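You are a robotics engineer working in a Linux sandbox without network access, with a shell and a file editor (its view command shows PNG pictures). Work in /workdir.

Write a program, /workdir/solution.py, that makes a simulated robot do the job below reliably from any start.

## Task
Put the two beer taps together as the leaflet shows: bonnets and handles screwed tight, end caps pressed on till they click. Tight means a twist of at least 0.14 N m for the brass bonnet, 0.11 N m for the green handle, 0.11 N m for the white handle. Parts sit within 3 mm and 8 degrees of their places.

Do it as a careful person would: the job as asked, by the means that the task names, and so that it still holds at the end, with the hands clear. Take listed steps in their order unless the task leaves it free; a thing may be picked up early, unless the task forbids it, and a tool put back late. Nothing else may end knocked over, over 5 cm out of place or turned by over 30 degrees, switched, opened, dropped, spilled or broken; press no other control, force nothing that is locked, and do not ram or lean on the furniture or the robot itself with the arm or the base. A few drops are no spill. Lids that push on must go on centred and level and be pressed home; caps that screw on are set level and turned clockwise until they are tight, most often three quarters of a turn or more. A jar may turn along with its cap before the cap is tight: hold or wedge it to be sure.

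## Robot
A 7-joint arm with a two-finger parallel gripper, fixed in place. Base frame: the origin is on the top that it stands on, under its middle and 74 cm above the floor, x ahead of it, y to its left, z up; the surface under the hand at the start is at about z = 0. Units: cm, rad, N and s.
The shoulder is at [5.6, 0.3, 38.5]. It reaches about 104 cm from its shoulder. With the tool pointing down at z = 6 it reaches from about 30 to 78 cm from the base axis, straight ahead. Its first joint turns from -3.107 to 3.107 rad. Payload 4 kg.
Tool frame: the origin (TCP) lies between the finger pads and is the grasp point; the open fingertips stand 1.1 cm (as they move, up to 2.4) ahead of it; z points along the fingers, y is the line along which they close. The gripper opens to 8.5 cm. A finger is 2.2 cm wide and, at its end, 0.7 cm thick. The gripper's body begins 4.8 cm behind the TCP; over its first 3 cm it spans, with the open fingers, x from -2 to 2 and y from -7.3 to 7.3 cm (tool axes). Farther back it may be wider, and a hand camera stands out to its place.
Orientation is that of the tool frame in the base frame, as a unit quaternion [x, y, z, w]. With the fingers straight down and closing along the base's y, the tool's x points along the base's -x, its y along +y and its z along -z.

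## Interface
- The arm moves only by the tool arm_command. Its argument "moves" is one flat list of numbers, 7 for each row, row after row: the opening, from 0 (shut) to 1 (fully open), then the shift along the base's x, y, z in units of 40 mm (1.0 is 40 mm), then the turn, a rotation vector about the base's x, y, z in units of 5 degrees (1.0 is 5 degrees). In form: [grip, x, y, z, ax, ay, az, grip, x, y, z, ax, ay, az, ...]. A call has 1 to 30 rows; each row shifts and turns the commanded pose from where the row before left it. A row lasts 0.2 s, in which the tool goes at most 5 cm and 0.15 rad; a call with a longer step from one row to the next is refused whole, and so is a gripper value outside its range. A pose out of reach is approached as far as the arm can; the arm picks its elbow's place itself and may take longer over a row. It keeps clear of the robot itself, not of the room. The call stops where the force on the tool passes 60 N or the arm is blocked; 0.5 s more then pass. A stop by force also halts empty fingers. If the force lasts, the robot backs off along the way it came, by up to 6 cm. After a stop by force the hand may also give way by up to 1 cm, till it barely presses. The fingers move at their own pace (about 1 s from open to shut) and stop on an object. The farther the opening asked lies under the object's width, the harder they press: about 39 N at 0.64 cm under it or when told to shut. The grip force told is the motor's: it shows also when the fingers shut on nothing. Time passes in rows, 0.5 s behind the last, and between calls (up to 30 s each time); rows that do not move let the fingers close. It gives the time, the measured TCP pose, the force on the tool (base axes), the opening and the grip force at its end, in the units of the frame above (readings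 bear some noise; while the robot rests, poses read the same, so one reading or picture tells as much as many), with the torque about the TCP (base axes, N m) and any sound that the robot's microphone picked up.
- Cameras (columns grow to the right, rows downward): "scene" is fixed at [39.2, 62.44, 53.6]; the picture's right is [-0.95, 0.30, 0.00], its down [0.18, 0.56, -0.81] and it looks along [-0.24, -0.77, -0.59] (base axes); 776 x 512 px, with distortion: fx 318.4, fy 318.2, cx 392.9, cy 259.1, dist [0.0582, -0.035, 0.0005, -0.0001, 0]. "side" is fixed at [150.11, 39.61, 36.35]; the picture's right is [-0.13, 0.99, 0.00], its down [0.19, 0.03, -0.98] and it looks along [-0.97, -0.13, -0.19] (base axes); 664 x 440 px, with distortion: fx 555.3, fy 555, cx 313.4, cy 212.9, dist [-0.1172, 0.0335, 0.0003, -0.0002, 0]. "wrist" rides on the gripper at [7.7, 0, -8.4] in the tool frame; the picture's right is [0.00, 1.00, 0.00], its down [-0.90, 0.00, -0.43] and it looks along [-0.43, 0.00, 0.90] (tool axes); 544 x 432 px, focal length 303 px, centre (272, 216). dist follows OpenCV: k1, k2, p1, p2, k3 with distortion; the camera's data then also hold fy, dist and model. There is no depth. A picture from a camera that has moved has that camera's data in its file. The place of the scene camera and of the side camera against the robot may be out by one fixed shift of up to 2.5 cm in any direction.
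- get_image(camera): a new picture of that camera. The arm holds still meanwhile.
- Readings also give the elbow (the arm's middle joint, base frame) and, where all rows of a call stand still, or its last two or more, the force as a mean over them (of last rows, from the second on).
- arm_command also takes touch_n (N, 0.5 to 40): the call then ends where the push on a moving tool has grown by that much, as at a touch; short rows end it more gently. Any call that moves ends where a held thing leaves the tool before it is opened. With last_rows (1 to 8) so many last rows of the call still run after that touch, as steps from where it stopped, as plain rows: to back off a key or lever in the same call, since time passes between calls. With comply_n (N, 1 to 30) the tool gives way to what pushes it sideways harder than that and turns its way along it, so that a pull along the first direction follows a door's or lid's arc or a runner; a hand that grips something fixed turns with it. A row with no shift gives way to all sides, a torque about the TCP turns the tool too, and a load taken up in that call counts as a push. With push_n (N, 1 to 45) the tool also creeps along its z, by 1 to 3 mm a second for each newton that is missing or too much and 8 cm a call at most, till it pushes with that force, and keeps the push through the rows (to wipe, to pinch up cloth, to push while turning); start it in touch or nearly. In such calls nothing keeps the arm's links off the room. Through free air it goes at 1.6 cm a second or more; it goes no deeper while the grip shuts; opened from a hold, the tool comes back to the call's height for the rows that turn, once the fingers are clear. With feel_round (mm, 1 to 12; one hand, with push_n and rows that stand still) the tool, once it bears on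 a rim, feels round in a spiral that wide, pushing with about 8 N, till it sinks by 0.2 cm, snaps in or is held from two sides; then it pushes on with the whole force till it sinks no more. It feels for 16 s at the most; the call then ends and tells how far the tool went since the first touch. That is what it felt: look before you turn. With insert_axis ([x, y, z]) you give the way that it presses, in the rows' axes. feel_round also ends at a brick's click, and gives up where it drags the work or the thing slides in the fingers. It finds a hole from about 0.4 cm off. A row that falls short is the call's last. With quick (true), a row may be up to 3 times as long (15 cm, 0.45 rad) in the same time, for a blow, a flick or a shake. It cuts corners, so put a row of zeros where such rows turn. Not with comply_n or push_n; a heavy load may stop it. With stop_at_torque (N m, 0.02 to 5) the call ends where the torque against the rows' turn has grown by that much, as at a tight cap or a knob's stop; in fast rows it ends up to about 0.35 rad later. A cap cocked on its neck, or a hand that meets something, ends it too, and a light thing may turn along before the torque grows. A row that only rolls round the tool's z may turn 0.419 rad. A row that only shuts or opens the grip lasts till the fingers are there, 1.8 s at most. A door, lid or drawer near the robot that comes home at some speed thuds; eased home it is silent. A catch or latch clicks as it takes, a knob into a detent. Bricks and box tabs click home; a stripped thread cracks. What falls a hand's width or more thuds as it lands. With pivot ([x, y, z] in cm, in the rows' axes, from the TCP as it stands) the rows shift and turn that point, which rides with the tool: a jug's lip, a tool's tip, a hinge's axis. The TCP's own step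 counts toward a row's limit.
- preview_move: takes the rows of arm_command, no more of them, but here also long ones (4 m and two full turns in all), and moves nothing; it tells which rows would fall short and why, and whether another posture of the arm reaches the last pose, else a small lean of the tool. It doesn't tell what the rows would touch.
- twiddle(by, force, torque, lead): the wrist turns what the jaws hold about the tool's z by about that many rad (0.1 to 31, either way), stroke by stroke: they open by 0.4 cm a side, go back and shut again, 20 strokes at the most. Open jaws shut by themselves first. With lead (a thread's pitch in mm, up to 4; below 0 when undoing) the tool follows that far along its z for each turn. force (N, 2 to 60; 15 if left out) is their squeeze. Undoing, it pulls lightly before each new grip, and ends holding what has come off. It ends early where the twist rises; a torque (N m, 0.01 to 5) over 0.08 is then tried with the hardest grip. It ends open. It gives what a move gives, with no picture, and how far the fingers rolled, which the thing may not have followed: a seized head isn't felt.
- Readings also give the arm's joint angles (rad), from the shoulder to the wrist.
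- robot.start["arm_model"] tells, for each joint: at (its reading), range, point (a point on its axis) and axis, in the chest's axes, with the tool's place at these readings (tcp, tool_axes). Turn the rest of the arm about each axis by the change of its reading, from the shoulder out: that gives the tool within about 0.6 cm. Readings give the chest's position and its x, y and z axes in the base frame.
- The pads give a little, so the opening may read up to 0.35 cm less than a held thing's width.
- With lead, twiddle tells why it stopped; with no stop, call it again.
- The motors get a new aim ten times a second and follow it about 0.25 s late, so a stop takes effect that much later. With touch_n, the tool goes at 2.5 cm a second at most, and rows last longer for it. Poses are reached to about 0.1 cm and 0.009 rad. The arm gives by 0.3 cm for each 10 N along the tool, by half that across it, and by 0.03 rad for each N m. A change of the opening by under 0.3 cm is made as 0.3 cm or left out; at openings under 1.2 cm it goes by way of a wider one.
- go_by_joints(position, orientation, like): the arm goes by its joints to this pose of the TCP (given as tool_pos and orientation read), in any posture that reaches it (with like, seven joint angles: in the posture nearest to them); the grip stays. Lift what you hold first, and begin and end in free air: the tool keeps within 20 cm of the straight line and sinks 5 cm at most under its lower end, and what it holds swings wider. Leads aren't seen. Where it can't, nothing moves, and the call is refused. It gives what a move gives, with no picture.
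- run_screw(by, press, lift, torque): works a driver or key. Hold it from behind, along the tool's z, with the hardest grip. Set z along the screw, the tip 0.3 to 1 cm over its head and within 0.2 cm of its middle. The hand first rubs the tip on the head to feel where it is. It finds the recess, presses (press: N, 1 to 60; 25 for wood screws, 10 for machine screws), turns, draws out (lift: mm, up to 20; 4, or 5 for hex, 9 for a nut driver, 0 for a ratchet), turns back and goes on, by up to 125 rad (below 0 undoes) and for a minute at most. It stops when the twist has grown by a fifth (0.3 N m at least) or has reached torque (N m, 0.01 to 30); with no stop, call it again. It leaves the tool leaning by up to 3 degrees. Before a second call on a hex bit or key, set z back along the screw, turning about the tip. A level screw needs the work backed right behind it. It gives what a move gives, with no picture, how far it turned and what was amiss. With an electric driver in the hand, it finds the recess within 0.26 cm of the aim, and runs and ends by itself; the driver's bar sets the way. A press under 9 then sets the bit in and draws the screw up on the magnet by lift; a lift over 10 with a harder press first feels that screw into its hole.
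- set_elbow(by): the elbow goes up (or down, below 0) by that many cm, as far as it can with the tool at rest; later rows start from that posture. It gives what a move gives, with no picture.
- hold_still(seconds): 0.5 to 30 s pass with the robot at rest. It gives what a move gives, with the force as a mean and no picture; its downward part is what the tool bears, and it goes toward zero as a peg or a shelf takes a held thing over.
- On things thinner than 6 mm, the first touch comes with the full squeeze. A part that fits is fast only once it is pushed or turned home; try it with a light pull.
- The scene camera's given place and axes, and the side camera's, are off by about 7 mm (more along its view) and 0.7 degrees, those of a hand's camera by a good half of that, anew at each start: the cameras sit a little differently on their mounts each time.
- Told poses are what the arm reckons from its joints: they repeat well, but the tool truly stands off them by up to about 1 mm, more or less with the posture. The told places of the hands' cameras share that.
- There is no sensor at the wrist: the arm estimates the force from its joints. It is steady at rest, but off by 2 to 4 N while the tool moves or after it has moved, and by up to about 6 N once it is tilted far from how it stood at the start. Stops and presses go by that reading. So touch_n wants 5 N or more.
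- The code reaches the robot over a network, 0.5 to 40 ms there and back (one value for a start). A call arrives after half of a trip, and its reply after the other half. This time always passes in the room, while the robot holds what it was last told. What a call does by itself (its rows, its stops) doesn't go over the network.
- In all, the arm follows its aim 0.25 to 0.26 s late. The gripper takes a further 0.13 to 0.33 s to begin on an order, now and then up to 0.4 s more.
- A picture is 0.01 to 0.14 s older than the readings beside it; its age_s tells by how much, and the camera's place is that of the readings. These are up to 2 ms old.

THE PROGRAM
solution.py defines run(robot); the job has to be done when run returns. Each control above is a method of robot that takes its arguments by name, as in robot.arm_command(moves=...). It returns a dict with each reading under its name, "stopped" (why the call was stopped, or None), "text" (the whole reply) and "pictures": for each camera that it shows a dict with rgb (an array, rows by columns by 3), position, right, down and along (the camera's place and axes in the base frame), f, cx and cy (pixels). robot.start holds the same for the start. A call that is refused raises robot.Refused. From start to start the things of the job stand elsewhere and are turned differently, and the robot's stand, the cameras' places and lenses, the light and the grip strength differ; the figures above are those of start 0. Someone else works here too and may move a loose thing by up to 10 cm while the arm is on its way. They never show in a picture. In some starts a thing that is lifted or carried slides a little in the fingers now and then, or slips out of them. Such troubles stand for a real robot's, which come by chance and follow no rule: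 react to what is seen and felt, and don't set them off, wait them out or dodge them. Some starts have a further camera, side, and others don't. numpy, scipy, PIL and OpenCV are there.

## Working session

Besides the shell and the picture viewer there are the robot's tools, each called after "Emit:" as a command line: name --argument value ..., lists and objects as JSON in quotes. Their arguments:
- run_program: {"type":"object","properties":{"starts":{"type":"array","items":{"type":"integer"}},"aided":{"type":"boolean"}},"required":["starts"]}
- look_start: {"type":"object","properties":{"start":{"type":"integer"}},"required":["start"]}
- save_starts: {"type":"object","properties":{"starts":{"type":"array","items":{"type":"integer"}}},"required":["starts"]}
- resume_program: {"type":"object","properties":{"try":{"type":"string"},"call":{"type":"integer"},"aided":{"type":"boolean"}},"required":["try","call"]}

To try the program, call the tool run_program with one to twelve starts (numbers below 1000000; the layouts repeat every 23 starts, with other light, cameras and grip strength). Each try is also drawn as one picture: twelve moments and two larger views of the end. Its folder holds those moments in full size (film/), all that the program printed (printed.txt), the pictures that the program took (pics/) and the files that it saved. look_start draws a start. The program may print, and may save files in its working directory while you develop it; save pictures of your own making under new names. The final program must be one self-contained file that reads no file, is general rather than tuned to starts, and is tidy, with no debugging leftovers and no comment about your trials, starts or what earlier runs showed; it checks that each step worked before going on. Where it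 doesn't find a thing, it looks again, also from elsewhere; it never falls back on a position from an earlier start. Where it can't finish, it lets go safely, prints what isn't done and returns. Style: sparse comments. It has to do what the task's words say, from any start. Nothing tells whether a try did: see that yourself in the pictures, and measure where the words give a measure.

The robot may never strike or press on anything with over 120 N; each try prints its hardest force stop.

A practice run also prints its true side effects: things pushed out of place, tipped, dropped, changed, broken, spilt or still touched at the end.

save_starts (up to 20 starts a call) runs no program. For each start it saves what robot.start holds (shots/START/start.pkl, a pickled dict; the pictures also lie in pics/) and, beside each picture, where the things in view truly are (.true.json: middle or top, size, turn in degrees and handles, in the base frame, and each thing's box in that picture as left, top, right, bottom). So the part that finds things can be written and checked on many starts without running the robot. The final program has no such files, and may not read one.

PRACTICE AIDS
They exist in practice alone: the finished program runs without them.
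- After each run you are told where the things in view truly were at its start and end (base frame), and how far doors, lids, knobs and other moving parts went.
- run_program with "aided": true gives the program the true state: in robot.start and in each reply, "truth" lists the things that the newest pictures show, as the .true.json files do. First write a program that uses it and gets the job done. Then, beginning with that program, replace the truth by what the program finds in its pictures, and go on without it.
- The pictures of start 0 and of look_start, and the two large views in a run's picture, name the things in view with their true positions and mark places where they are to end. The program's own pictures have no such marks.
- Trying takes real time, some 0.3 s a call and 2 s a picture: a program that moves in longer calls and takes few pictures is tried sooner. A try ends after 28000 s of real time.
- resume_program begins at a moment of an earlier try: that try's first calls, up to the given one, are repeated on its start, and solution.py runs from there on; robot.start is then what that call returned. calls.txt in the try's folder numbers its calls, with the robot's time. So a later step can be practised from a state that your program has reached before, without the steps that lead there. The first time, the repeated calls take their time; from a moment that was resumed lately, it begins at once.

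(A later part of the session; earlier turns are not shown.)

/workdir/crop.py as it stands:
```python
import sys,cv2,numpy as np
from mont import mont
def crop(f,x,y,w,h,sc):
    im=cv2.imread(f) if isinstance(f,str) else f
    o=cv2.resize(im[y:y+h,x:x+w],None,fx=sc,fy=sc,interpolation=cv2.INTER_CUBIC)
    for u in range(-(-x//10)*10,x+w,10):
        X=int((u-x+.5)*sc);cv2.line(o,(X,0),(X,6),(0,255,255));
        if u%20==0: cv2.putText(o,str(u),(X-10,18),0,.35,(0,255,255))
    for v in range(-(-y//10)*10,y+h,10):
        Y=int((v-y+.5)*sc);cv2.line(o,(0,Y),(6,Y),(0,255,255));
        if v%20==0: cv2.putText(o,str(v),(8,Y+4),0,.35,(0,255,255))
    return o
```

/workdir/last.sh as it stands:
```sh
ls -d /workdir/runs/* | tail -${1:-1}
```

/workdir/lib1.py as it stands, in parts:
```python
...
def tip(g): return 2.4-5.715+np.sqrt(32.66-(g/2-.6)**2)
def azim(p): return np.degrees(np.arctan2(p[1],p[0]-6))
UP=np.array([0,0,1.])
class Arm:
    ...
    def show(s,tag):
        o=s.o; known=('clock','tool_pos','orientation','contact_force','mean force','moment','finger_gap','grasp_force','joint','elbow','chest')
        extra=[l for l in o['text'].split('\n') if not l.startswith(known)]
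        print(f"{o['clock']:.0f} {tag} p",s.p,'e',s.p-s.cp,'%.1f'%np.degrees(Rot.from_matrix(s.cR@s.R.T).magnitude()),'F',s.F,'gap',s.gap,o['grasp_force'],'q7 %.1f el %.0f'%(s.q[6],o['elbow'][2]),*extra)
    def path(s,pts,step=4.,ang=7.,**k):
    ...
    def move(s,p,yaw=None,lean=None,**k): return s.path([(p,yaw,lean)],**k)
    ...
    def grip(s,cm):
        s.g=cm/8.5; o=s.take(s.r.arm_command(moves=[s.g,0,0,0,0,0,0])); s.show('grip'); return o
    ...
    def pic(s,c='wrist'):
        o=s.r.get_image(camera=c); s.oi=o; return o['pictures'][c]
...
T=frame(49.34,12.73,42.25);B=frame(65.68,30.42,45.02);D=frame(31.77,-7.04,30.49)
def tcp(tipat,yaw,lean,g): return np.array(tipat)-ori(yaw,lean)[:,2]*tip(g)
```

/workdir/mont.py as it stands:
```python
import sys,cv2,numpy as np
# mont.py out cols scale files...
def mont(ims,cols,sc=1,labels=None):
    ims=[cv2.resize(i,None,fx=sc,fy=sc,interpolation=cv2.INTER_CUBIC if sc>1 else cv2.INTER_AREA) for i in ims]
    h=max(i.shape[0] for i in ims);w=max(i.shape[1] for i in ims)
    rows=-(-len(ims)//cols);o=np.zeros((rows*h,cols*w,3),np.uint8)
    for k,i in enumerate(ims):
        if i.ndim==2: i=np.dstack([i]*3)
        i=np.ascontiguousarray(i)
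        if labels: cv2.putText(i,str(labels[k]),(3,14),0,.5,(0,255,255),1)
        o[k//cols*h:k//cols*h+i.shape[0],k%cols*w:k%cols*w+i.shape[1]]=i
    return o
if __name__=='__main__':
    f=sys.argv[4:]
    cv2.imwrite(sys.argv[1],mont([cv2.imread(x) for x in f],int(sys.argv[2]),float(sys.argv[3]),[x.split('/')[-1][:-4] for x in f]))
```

View /workdir/v/a.png

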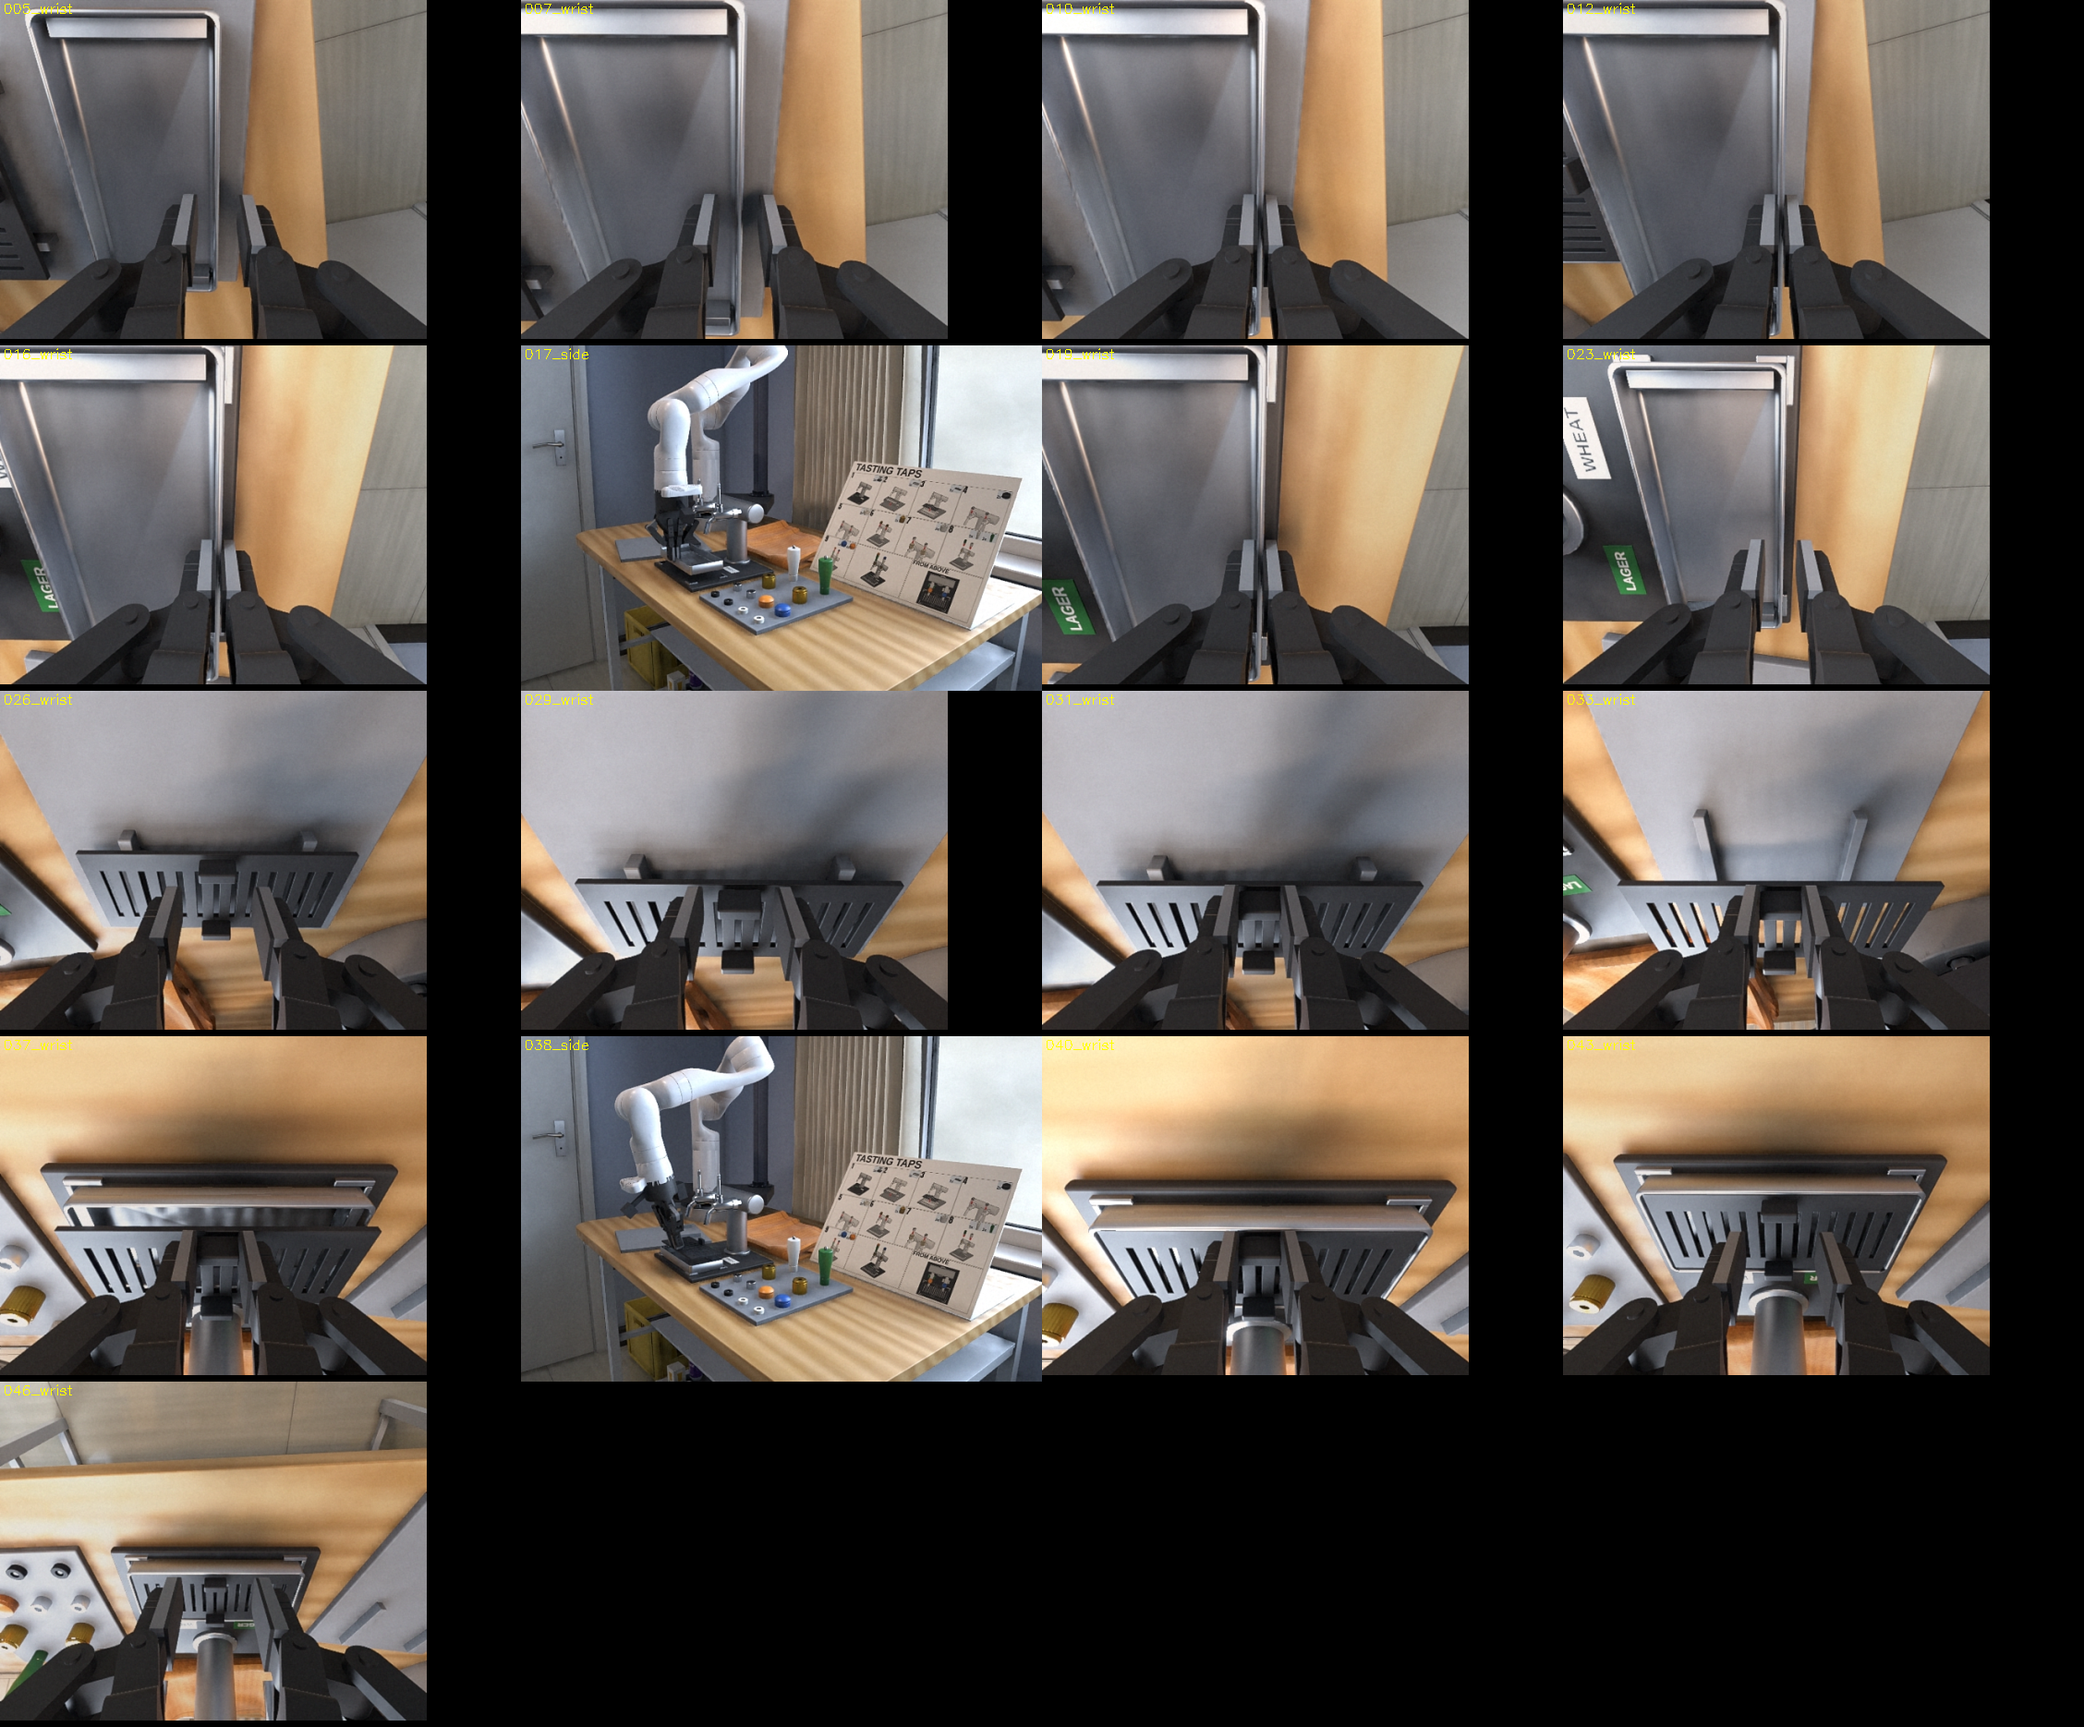

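```bash
cd /workdir; cat > m.py <<'E'
def run(robot):
    a=Arm(robot)
    def ring(bx,by,sx,h,seat,lean,under=.3):
        w=B(bx,by,1.15-lean*.02); y=azim(w)+180; lift=w[2]-1
        a.g=3.2/8.5
        a.path([([*a.cp[:2],max(a.cp[2],28)],None,None),(T(12,-8,28),y,lean),(tcp(w+10*UP,y,lean,1.8),y,lean),(tcp(w+2*UP,y,lean,1.8),y,lean)]); a.pic()
        a.move(tcp(w,y,lean,1.8),step=.5,touch_n=8)
        a.grip(1.8-under); a.pic()
        a.move(a.cp+2*UP,step=.5); a.pic()
        y=T.yaw+180
        s=T(sx,-.5,22.4+lift)
        a.path([(a.cp+8*UP,None,None),(T(12,-8,28),y,lean),(tcp(s+2*UP,y,lean,1.8),y,lean),(tcp(s+.5*UP,y,lean,1.8),y,lean)]); a.pic()
        o=a.move(tcp(s-1.2*UP,y,lean,1.8),step=.2,touch_n=6); a.pic()
        if o['stopped']: raise SystemExit
        a.move(tcp(T(sx,-.5,seat+lift-.4),y,lean,1.8),step=.4,touch_n=6); a.pic()
        a.grip(3); a.move(a.cp+6*UP); a.pic()
    try:
        ring(-7.5,-10,-5,.8,17.65,0)
        ring(-2.5,-10,5,.8,17.65,0)
        ring(2.5,-10,-5,.8,18.45,-5)
        ring(7.5,-10,5,.8,18.45,-11)
    except SystemExit: pass
E
cat lib1.py m.py > solution.py
```

```text
(no output)
```

Emit:
resume_program --try "007_start0" --call 39

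```text
start 0: the program ran to its end; ended at 61 s after 11 calls; force stops 0; side effects: tap seal1 is still touched; picture: runs/008_start0/film.png
truly, at the start (base frame, cm): tap tower middle [49.4, 12.8, 11.2], turned 42.0 degrees; drip pan middle [35.0, -12.7, 2.1], turned 30.0 degrees; drip grid middle [28.7, -1.9, 3.1], turned 30.0 degrees; rubber seal middle [67.5, 18.1, 1.4], turned 45.0 degrees; friction ring middle [74.6, 25.1, 1.4], turned 45.0 degrees; steel collar middle [63.6, 21.9, 1.7], turned 45.0 degrees; rubber seal middle [71.1, 21.6, 1.4], turned 45.0 degrees; friction ring middle [78.1, 28.7, 1.4], turned 45.0 degrees; steel collar middle [67.2, 25.5, 1.7], turned 45.0 degrees; brass bonnet middle [60.8, 28.3, 2.4], turned 45.0 degrees; green handle middle [62.9, 40.3, 5.1], turned 45.0 degrees; orange end cap middle [70.7, 29.0, 1.9], turned 45.0 degrees; brass bonnet middle [67.9, 35.4, 2.4], turned 45.0 degrees; white handle middle [55.8, 33.3, 5.1], turned 45.0 degrees; blue end cap middle [74.2, 32.6, 1.9], turned 45.0 degrees; drip tray board middle [31.7, -7.1, 1.1], turned 30.0 degrees
truly, at the end (base frame, cm): tap tower middle [49.4, 12.8, 11.2], turned 42.0 degrees; drip pan middle [53.3, 8.4, 2.3], turned 42.0 degrees; drip grid middle [53.4, 8.4, 3.8], turned 42.0 degrees; rubber seal middle [46.1, 9.0, 22.5], turned 71.0 degrees; friction ring middle [74.6, 25.1, 1.4], turned 45.0 degrees; steel collar middle [63.6, 21.9, 1.7], turned 45.0 degrees; rubber seal middle [71.1, 21.6, 1.4], turned 45.0 degrees; friction ring middle [78.1, 28.7, 1.4], turned 45.0 degrees; steel collar middle [67.2, 25.5, 1.7], turned 45.0 degrees; brass bonnet middle [60.8, 28.3, 2.4], turned 45.0 degrees; green handle middle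 [62.9, 40.3, 5.1], turned 45.0 degrees; orange end cap middle [70.7, 29.0, 1.9], turned 45.0 degrees; brass bonnet middle [67.9, 35.4, 2.4], turned 45.0 degrees; white handle middle [55.8, 33.3, 5.1], turned 45.0 degrees; blue end cap middle [74.2, 32.6, 1.9], turned 45.0 degrees; drip tray board middle [31.7, -7.1, 1.1], turned 30.0 degrees
51 move p [67.5  18.03  5.56] e [ 0.05 -0.02  0.02] 0.4 F [ 1.  -0.6  0.4] gap 3.21 0.0 q7 0.6 el 46
53 move p [67.49 18.07  3.54] e [ 0.04  0.02 -0.  ] 0.4 F [2.  0.  2.4] gap 3.21 0.1 q7 0.6 el 45
55 grip p [67.48 18.07  3.52] e [ 0.03  0.02 -0.02] 0.4 F [1.9 0.  2.4] gap 1.77 11.6 q7 0.6 el 45
56 move p [67.43 18.11  5.57] e [-0.02  0.06  0.03] 0.4 F [-0.2 -0.1 -1.7] gap 1.77 11.3 q7 0.6 el 46
59 move p [45.94  8.98 25.42] e [-0.04 -0.02 -0.02] 0.2 F [ 0.8 -0.6  2. ] gap 1.77 10.9 q7 1.3 el 68
61 move p [46.04  9.02 24.58] e [0.06 0.02 0.84] 0.2 F [ 0.9 -0.4  2.6] gap 1.77 10.9 q7 1.4 el 68 stopped in row 8: the force on the tool changed by as much as was asked; the commanded pose now lies on the row's line, as far along as the tool got
```

```bash
cd /workdir; cat > zoom.py <<'E'
import sys
from crop import *
# zoom.py cols scale x y w h files
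c,sc,x,y,w,h=int(sys.argv[1]),float(sys.argv[2]),*map(int,sys.argv[3:7]); f=sys.argv[7:]
cv2.imwrite('v/a.png',mont([crop(p,x,y,w,h,sc) for p in f],c,1,['     '+p.split('/')[-1][:3] for p in f]))
E
d=$(sh last.sh); ls $d/pics | tr '\n' ' '; python3 zoom.py 3 3.5 200 170 150 170 $(ls $d/pics/*wrist.png | tail -5)
```

```text
047_wrist.json 047_wrist.png 049_wrist.json 049_wrist.png 053_wrist.json 053_wrist.png 055_wrist.json 055_wrist.png 058_wrist.json 058_wrist.png 060_wrist.json 060_wrist.png 
```

View /workdir/v/a.png

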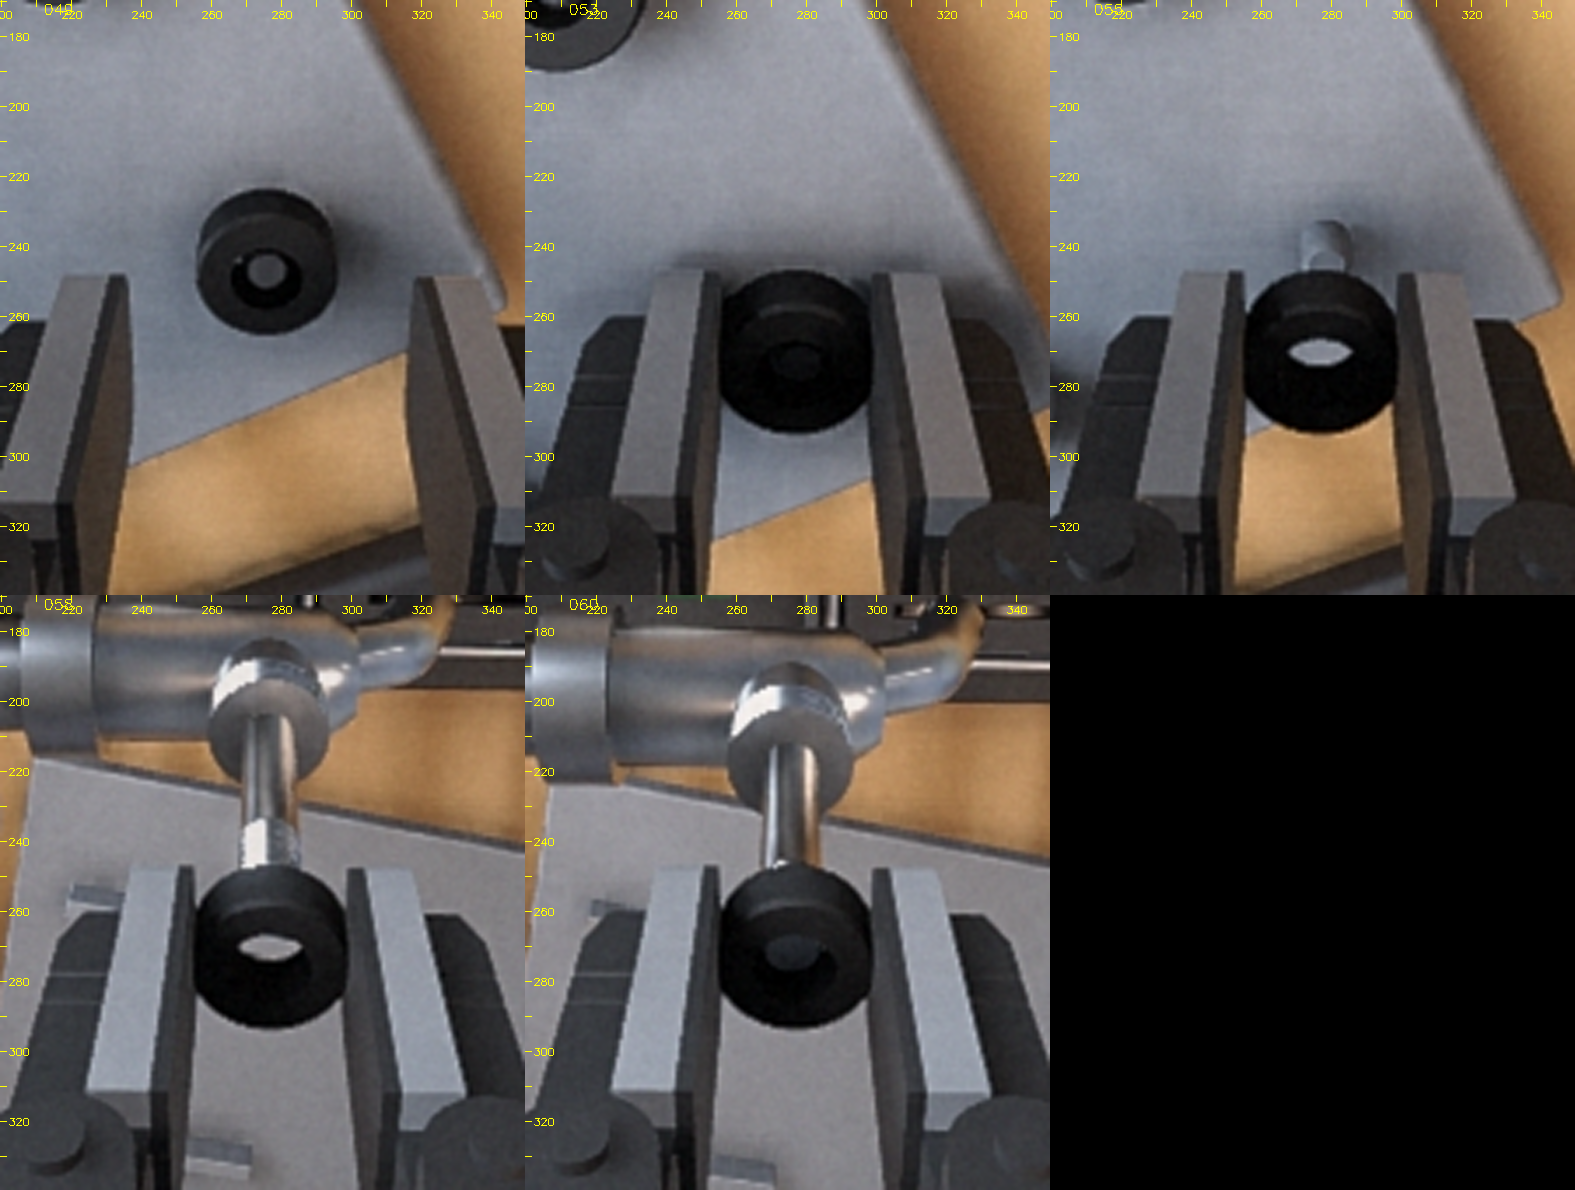

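```bash
cd /workdir; cat > m.py <<'E'
def run(robot):
    a=Arm(robot); a.g=1.5/8.5
    for i in range(8):
        a.move(a.cp-.15*UP)
    a.pic()
    for i in range(3):
        o=a.move([*a.cp[:2],19.8],step=.3,touch_n=6)
    a.pic()
    for i in range(3):
        a.move(a.cp-.1*UP)
    a.grip(3); a.move(a.cp+6*UP); a.pic()
E
cat lib1.py m.py > solution.py; tail -3 runs/008_start0/calls.txt
```

```text
48 59.2 s get_image
49 61.2 s arm_command
50 61.2 s get_image
```

Emit:
resume_program --try "008_start0" --call 50

```text
start 0: the program ran to its end; ended at 77 s after 19 calls; force stops 0; side effects: none; picture: runs/009_start0/film.png
truly, at the start (base frame, cm): tap tower middle [49.4, 12.8, 11.2], turned 42.0 degrees; drip pan middle [35.0, -12.7, 2.1], turned 30.0 degrees; drip grid middle [28.7, -1.9, 3.1], turned 30.0 degrees; rubber seal middle [67.5, 18.1, 1.4], turned 45.0 degrees; friction ring middle [74.6, 25.1, 1.4], turned 45.0 degrees; steel collar middle [63.6, 21.9, 1.7], turned 45.0 degrees; rubber seal middle [71.1, 21.6, 1.4], turned 45.0 degrees; friction ring middle [78.1, 28.7, 1.4], turned 45.0 degrees; steel collar middle [67.2, 25.5, 1.7], turned 45.0 degrees; brass bonnet middle [60.8, 28.3, 2.4], turned 45.0 degrees; green handle middle [62.9, 40.3, 5.1], turned 45.0 degrees; orange end cap middle [70.7, 29.0, 1.9], turned 45.0 degrees; brass bonnet middle [67.9, 35.4, 2.4], turned 45.0 degrees; white handle middle [55.8, 33.3, 5.1], turned 45.0 degrees; blue end cap middle [74.2, 32.6, 1.9], turned 45.0 degrees; drip tray board middle [31.7, -7.1, 1.1], turned 30.0 degrees
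truly, at the end (base frame, cm): tap tower middle [49.4, 12.8, 11.2], turned 42.0 degrees; drip pan middle [53.3, 8.4, 2.3], turned 42.0 degrees; drip grid middle [53.4, 8.4, 3.8], turned 42.0 degrees; rubber seal middle [46.0, 9.1, 18.7], turned 78.0 degrees; friction ring middle [74.6, 25.1, 1.4], turned 45.0 degrees; steel collar middle [63.6, 21.9, 1.7], turned 45.0 degrees; rubber seal middle [71.1, 21.6, 1.4], turned 45.0 degrees; friction ring middle [78.1, 28.7, 1.4], turned 45.0 degrees; steel collar middle [67.2, 25.5, 1.7], turned 45.0 degrees; brass bonnet middle [60.8, 28.3, 2.4], turned 45.0 degrees; green handle middle [62.9, 40.3, 5.1], turned 45.0 degrees; orange end cap middle [70.7, 29.0, 1.9], turned 45.0 degrees; brass bonnet middle [67.9, 35.4, 2.4], turned 45.0 degrees; white handle middle [55.8, 33.3, 5.1], turned 45.0 degrees; blue end cap middle [74.2, 32.6, 1.9], turned 45.0 degrees; drip tray board middle [31.7, -7.1, 1.1], turned 30.0 degrees
62 move p [46.03  9.03 24.55] e [0.   0.   0.15] 0.1 F [ 3.  -1.   4.9] gap 1.77 11.2 q7 1.4 el 68
63 move p [46.02  9.03 24.55] e [-0.01  0.    0.3 ] 0.2 F [ 1.8 -1.   9.3] gap 1.77 11.2 q7 1.4 el 68
63 move p [46.02  9.03 24.51] e [0.   0.   0.11] 0.0 F [ 1.4 -0.9 10.4] gap 1.77 11.2 q7 1.4 el 68
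64 move p [46.04  9.04 24.38] e [0.02 0.01 0.13] 0.1 F [ 0.  -0.6 11.6] gap 1.77 11.1 q7 1.4 el 68
65 move p [46.02  9.05 24.33] e [0.   0.02 0.23] 0.0 F [ 0.7 -0.9 12.8] gap 1.77 11.3 q7 1.4 el 68
66 move p [46.03  9.04 24.16] e [0.01 0.01 0.21] 0.0 F [-0.2 -0.6 12.8] gap 1.77 11.3 q7 1.4 el 68
66 move p [46.04  9.07 23.98] e [0.02 0.04 0.18] 0.0 F [-0.3 -0.6 12.6] gap 1.77 11.1 q7 1.4 el 68
67 move p [46.05  9.02 23.84] e [ 0.03 -0.01  0.19] 0.1 F [-1.9  0.8 13. ] gap 1.77 10.9 q7 1.4 el 68
70 move p [46.04  9.07 20.14] e [0.02 0.04 0.34] 0.1 F [ 1.6 -0.8  3.2] gap 1.68 18.4 q7 1.4 el 66 stopped in row 13: the force on the tool changed by as much as was asked; the commanded pose now lies on the row's line, as far along as the tool got
71 move p [46.04  9.06 20.14] e [ 0.   -0.01  0.34] 0.1 F [ 1.2 -0.7  3. ] gap 1.68 18.3 q7 1.4 el 66 stopped in row 2: the force on the tool changed by as much as was asked; the commanded pose now lies on the row's line, as far along as the tool got
73 move p [46.04  9.06 20.14] e [0.   0.   0.34] 0.1 F [ 0.9 -0.6  2.9] gap 1.68 18.3 q7 1.4 el 66 stopped in row 2: the force on the tool changed by as much as was asked; the commanded pose now lies on the row's line, as far along as the tool got
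73 move p [46.04  9.06 20.14] e [0.  0.  0.1] 0.1 F [1.2 1.3 5.2] gap 1.68 18.2 q7 1.4 el 66
74 move p [46.04  9.06 20.14] e [0.  0.  0.2] 0.1 F [0.6 1.6 7.4] gap 1.68 18.1 q7 1.4 el 66
75 move p [46.04  9.06 20.14] e [0.  0.  0.3] 0.1 F [0.  1.5 9.8] gap 1.68 18.2 q7 1.4 el 66
76 grip p [46.03  9.06 20.13] e [-0.01  0.   -0.01] 0.2 F [ 0.6 -0.7  2.6] gap 3.03 0.1 q7 1.4 el 66
77 move p [45.96  9.04 25.83] e [-0.08 -0.02 -0.31] 0.5 F [-0.7 -0.7  0. ] gap 3.03 0.1 q7 1.3 el 68
```

```bash
cd /workdir; d=$(sh last.sh); python3 zoom.py 3 3.5 200 160 150 170 $(ls $d/pics/*wrist.png | tail -3)
```

```text
(no output)
```

View /workdir/v/a.png

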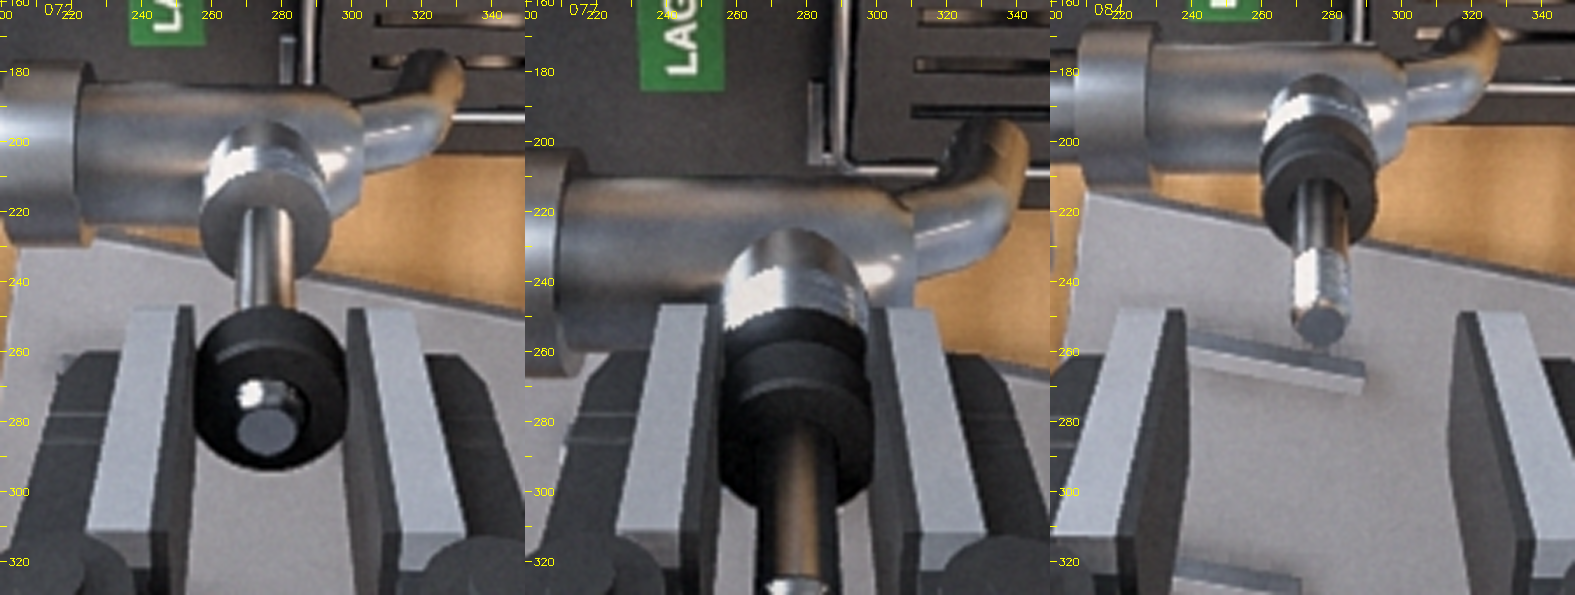

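```bash
cd /workdir; cat > m.py <<'E'
def run(robot):
    a=Arm(robot)
    def ring(bx,by,sx,h,seat,lean,under=.7):
        w=B(bx,by,1.15-lean*.02); y=azim(w)+180; lift=w[2]-1
        a.g=3.2/8.5
        a.path([([*a.cp[:2],max(a.cp[2],28)],None,None),(T(12,-8,28),y,lean),(tcp(w+10*UP,y,lean,1.8),y,lean),(tcp(w+2*UP,y,lean,1.8),y,lean)])
        a.move(tcp(w,y,lean,1.8),step=.5,touch_n=8)
        a.grip(1.8-under)
        a.move(a.cp+2*UP,step=.5)
        y=T.yaw+180
        s=T(sx,-.5,22.4+lift)
        a.path([(a.cp+8*UP,None,None),(T(12,-8,28),y,lean),(tcp(s+2*UP,y,lean,1.8),y,lean),(tcp(s+.5*UP,y,lean,1.8),y,lean)]); a.pic()
        o=a.move(tcp(s-1.2*UP,y,lean,1.8),step=.2,touch_n=25)
        if o['stopped']: a.pic(); raise SystemExit
        a.move(tcp(T(sx,-.5,seat+lift+.5),y,lean,1.8),step=.4,touch_n=25)
        a.move(tcp(T(sx,-.5,seat+lift-1),y,lean,1.8),step=.2,touch_n=12); a.pic()
        print('bottom at',a.p[2]-tip(1.8)*np.cos(np.radians(lean))-lift)
        a.grip(3); a.move(a.cp+6*UP)
    try:
        ring(-7.5,-10,-5,.8,17.65,0)
        ring(-2.5,-10,5,.8,17.65,0)
        ring(2.5,-10,-5,.8,18.45,-5)
        ring(7.5,-10,5,.8,18.45,-11)
    except SystemExit: pass
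E
sed -i 's/        extra=\[l for l in/        extra=[l[:150].replace("the force on the tool changed by as much as was asked; the commanded pose now lies on the row","TOUCH").split("\x27s line")[0] for l in/' lib1.py
cat lib1.py m.py > solution.py
```

```text
(no output)
```

Emit:
resume_program --try "007_start0" --call 39

```text
start 0: the program ran to its end; ended at 125 s after 48 calls; force stops 0; side effects: none; picture: runs/010_start0/film.png
truly, at the start (base frame, cm): tap tower middle [49.4, 12.8, 11.2], turned 42.0 degrees; drip pan middle [35.0, -12.7, 2.1], turned 30.0 degrees; drip grid middle [28.7, -1.9, 3.1], turned 30.0 degrees; rubber seal middle [67.5, 18.1, 1.4], turned 45.0 degrees; friction ring middle [74.6, 25.1, 1.4], turned 45.0 degrees; steel collar middle [63.6, 21.9, 1.7], turned 45.0 degrees; rubber seal middle [71.1, 21.6, 1.4], turned 45.0 degrees; friction ring middle [78.1, 28.7, 1.4], turned 45.0 degrees; steel collar middle [67.2, 25.5, 1.7], turned 45.0 degrees; brass bonnet middle [60.8, 28.3, 2.4], turned 45.0 degrees; green handle middle [62.9, 40.3, 5.1], turned 45.0 degrees; orange end cap middle [70.7, 29.0, 1.9], turned 45.0 degrees; brass bonnet middle [67.9, 35.4, 2.4], turned 45.0 degrees; white handle middle [55.8, 33.3, 5.1], turned 45.0 degrees; blue end cap middle [74.2, 32.6, 1.9], turned 45.0 degrees; drip tray board middle [31.7, -7.1, 1.1], turned 30.0 degrees
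truly, at the end (base frame, cm): tap tower middle [49.4, 12.8, 11.2], turned 42.0 degrees; drip pan middle [53.3, 8.4, 2.3], turned 42.0 degrees; drip grid middle [53.4, 8.4, 3.8], turned 42.0 degrees; rubber seal middle [46.1, 9.0, 18.1], turned 72.0 degrees; friction ring middle [46.0, 9.1, 18.9], turned 72.0 degrees; steel collar middle [63.6, 21.9, 1.7], turned 45.0 degrees; rubber seal middle [53.4, 15.7, 18.1], turned 73.0 degrees; friction ring middle [53.4, 15.7, 18.9], turned 70.0 degrees; steel collar middle [67.2, 25.5, 1.7], turned 45.0 degrees; brass bonnet middle [60.8, 28.3, 2.4], turned 45.0 degrees; green handle middle [62.9, 40.3, 5.1], turned 45.0 degrees; orange end cap middle [70.7, 29.0, 1.9], turned 45.0 degrees; brass bonnet middle [67.9, 35.4, 2.4], turned 45.0 degrees; white handle middle [55.8, 33.3, 5.1], turned 45.0 degrees; blue end cap middle [74.2, 32.6, 1.9], turned 45.0 degrees; tap parts board middle [65.7, 30.4, 1.1], turned 45.0 degrees
row 7: TOUCH
83 move p [53.33 15.73 23.45] e [-0.05  0.01  4.26] 0.1 F [-0.6 -0.8  1.5] gap 1.77 39.1 q7 1.2 el 62 stopped in row 6: TOUCH
bottom at 20.90798677064789
84 grip p [53.23 15.75 23.47] e [-0.1   0.02  0.02] 0.0 F [-0.2 -1.5  0.7] gap 3.03 0.1 q7 1.2 el 63
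85 move p [53.26 15.73 29.48] e [-0.07  0.    0.03] 0.0 F [ 0.2  1.2 -0.9] gap 3.03 0.1 q7 1.1 el 65
88 move p [74.27 25.05  5.62] e [-0.05  0.   -0.01] 0.5 F [-1.5  0.3 -0.3] gap 3.03 0.1 q7 0.3 el 42
90 move p [74.27 25.08  3.67] e [-0.05  0.03  0.04] 0.5 F [-0.6 -0.3  1.7] gap 3.03 0.1 q7 0.3 el 41
92 grip p [74.27 25.06  3.65] e [-0.05  0.01  0.02] 0.5 F [-0.8 -0.6  2.1] gap 1.77 38.7 q7 0.3 el 41
93 move p [74.29 25.11  5.69] e [-0.03  0.06  0.06] 0.4 F [ 0.5  0.3 -1.2] gap 1.77 38.5 q7 0.3 el 42
96 move p [45.71  8.87 25.54] e [-0.11  0.01  0.01] 0.4 F [-0.7 -1.1  1.1] gap 1.77 38.5 q7 1.5 el 68
99 move p [45.78  8.84 24.33] e [-0.04 -0.02  0.5 ] 0.2 F [-2.  -0.6 12.3] gap 1.77 38.8 q7 1.5 el 68
100 move p [45.8   8.82 21.59] e [-0.02 -0.04  0.01] 0.2 F [-2.1  0.2 13.8] gap 1.77 39.0 q7 1.5 el 66
102 move p [45.77  8.79 21.19] e [-0.05 -0.07  1.11] 0.2 F [-0.8  0.5  3. ] gap 1.77 38.6 q7 1.6 el 66 stopped in row 6: TOUCH
bottom at 18.557089103154116
104 grip p [45.78  8.91 21.19] e [0.01 0.12 0.  ] 0.0 F [-0.1  0.3  2.1] gap 3.03 0.0 q7 1.6 el 66
104 move p [45.78  8.88 27.26] e [0.01 0.09 0.07] 0.6 F [ 0.1 -0.7 -1.6] gap 3.03 0.1 q7 1.4 el 69
108 move p [77.64 28.58  5.64] e [ 0.01  0.09 -0.08] 0.5 F [-0.9 -2.7  2.6] gap 3.03 0.1 q7 0.3 el 40
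110 move p [77.65 28.53  3.68] e [ 0.02  0.04 -0.04] 0.5 F [ 0.7 -0.4  1.2] gap 3.03 0.0 q7 0.3 el 39
111 grip p [77.64 28.53  3.67] e [ 0.01  0.04 -0.05] 0.5 F [ 0.8 -0.3  1.3] gap 1.8 38.9 q7 0.3 el 39
113 move p [77.63 28.51  5.74] e [-0.    0.02  0.02] 0.5 F [ 1.3  0.8 -0.8] gap 1.8 38.8 q7 0.3 el 40
116 move p [53.03 15.47 25.59] e [-0.01  0.06 -0.03] 0.4 F [-0.4 -0.6  1.9] gap 1.8 39.1 q7 1.4 el 65
118 move p [53.11 15.48 24.6 ] e [0.07 0.07 0.68] 0.5 F [-3.8  0.3 14.1] gap 1.8 38.1 q7 1.4 el 65
120 move p [53.14 15.51 21.75] e [0.1  0.1  0.08] 0.5 F [-2.1 -0.1 16.3] gap 1.8 39.1 q7 1.4 el 63
123 move p [53.12 15.48 20.77] e [0.08 0.07 0.6 ] 0.5 F [-1.5 -0.5  3.8] gap 1.8 38.8 q7 1.5 el 63 stopped in row 8: TOUCH
bottom at 18.051934790901537
124 grip p [53.01 15.41 20.65] e [-0.11 -0.07 -0.12] 0.0 F [ 0.7 -0.8  0.9] gap 2.97 0.1 q7 1.5 el 63
125 move p [52.98 15.46 26.72] e [-0.14 -0.02 -0.05] 0.2 F [ 1.1 -0.4 -0.4] gap 2.97 0.1 q7 1.4 el 66
```

```bash
cd /workdir; d=$(sh last.sh); head -24 $d/printed.txt; python3 zoom.py 4 3 200 160 150 170 $(ls $d/pics/*wrist.png | tail -8)
```

```text
52 move p [67.29 18.07  5.51] e [-0.16  0.02 -0.03] 0.5 F [ 1.1 -0.8 -1.1] gap 3.21 0.0 q7 0.6 el 46
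53 move p [67.38 18.08  3.53] e [-0.07  0.03 -0.01] 0.4 F [1.3 0.6 2.2] gap 3.21 0.1 q7 0.6 el 45
55 grip p [67.39 18.09  3.55] e [-0.06  0.04  0.01] 0.4 F [1.3 0.7 2.3] gap 1.77 38.5 q7 0.6 el 45
56 move p [67.36 18.09  5.57] e [-0.09  0.04  0.03] 0.4 F [ 0.  -0.2 -1.6] gap 1.77 38.5 q7 0.6 el 46
60 move p [45.85  9.04 25.44] e [-0.13  0.04 -0.  ] 0.2 F [-0.5 -0.5  2. ] gap 1.77 39.2 q7 1.3 el 68
62 move p [45.97  9.04 24.27] e [-0.01  0.04  0.53] 0.3 F [-0.7 -1.2 13.4] gap 1.77 39.0 q7 1.4 el 68
64 move p [45.98  9.02 23.67] e [0.   0.02 2.98] 0.1 F [ 0.7 -0.4  3.7] gap 1.77 38.9 q7 1.4 el 68 stopped in row 6: TOUCH
65 move p [45.98  9.03 23.65] e [0.   0.03 4.46] 0.1 F [-0.2  0.1  3.5] gap 1.77 39.1 q7 1.4 el 68 stopped in row 4: TOUCH
bottom at 21.10798677064789
66 grip p [45.88  9.08 23.64] e [-0.1   0.05 -0.01] 0.0 F [-1.2 -0.1  3. ] gap 3.03 0.1 q7 1.4 el 68
67 move p [45.86  9.03 29.7 ] e [-0.12  0.    0.05] 0.1 F [ 0.3 -0.4 -0.8] gap 3.03 0.0 q7 1.3 el 70
70 move p [70.92 21.53  5.6 ] e [-0.07 -0.05  0.06] 0.4 F [-0.4 -0.7  1.4] gap 3.03 0.1 q7 0.4 el 43
72 move p [70.88 21.62  3.48] e [-0.11  0.04 -0.06] 0.4 F [-1.6 -0.5  2.2] gap 3.03 0.1 q7 0.4 el 42
73 grip p [70.87 21.61  3.47] e [-0.12  0.03 -0.07] 0.4 F [-1.6 -0.5  2.4] gap 1.77 39.0 q7 0.4 el 42
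75 move p [70.87 21.57  5.54] e [-0.12 -0.01 -0.  ] 0.4 F [ 0.2 -1.2 -1.3] gap 1.77 39.2 q7 0.4 el 43
77 move p [53.2  15.69 25.38] e [-0.18 -0.03 -0.06] 0.2 F [ 0.1 -0.4  1.5] gap 1.77 38.5 q7 1.2 el 63
80 move p [53.32 15.69 24.51] e [-0.06 -0.03  0.77] 0.3 F [-3.5 -2.  14.9] gap 1.77 38.9 q7 1.2 el 63
82 move p [53.34 15.73 23.46] e [-0.04  0.01  2.77] 0.4 F [-0.6 -0.3 -0.4] gap 1.77 38.6 q7 1.2 el 62 stopped in row 7: TOUCH
83 move p [53.33 15.73 23.45] e [-0.05  0.01  4.26] 0.1 F [-0.6 -0.8  1.5] gap 1.77 39.1 q7 1.2 el 62 stopped in row 6: TOUCH
bottom at 20.90798677064789
84 grip p [53.23 15.75 23.47] e [-0.1   0.02  0.02] 0.0 F [-0.2 -1.5  0.7] gap 3.03 0.1 q7 1.2 el 63
85 move p [53.26 15.73 29.48] e [-0.07  0.    0.03] 0.0 F [ 0.2  1.2 -0.9] gap 3.03 0.1 q7 1.1 el 65
88 move p [74.27 25.05  5.62] e [-0.05  0.   -0.01] 0.5 F [-1.5  0.3 -0.3] gap 3.03 0.1 q7 0.3 el 42
90 move p [74.27 25.08  3.67] e [-0.05  0.03  0.04] 0.5 F [-0.6 -0.3  1.7] gap 3.03 0.1 q7 0.3 el 41
```

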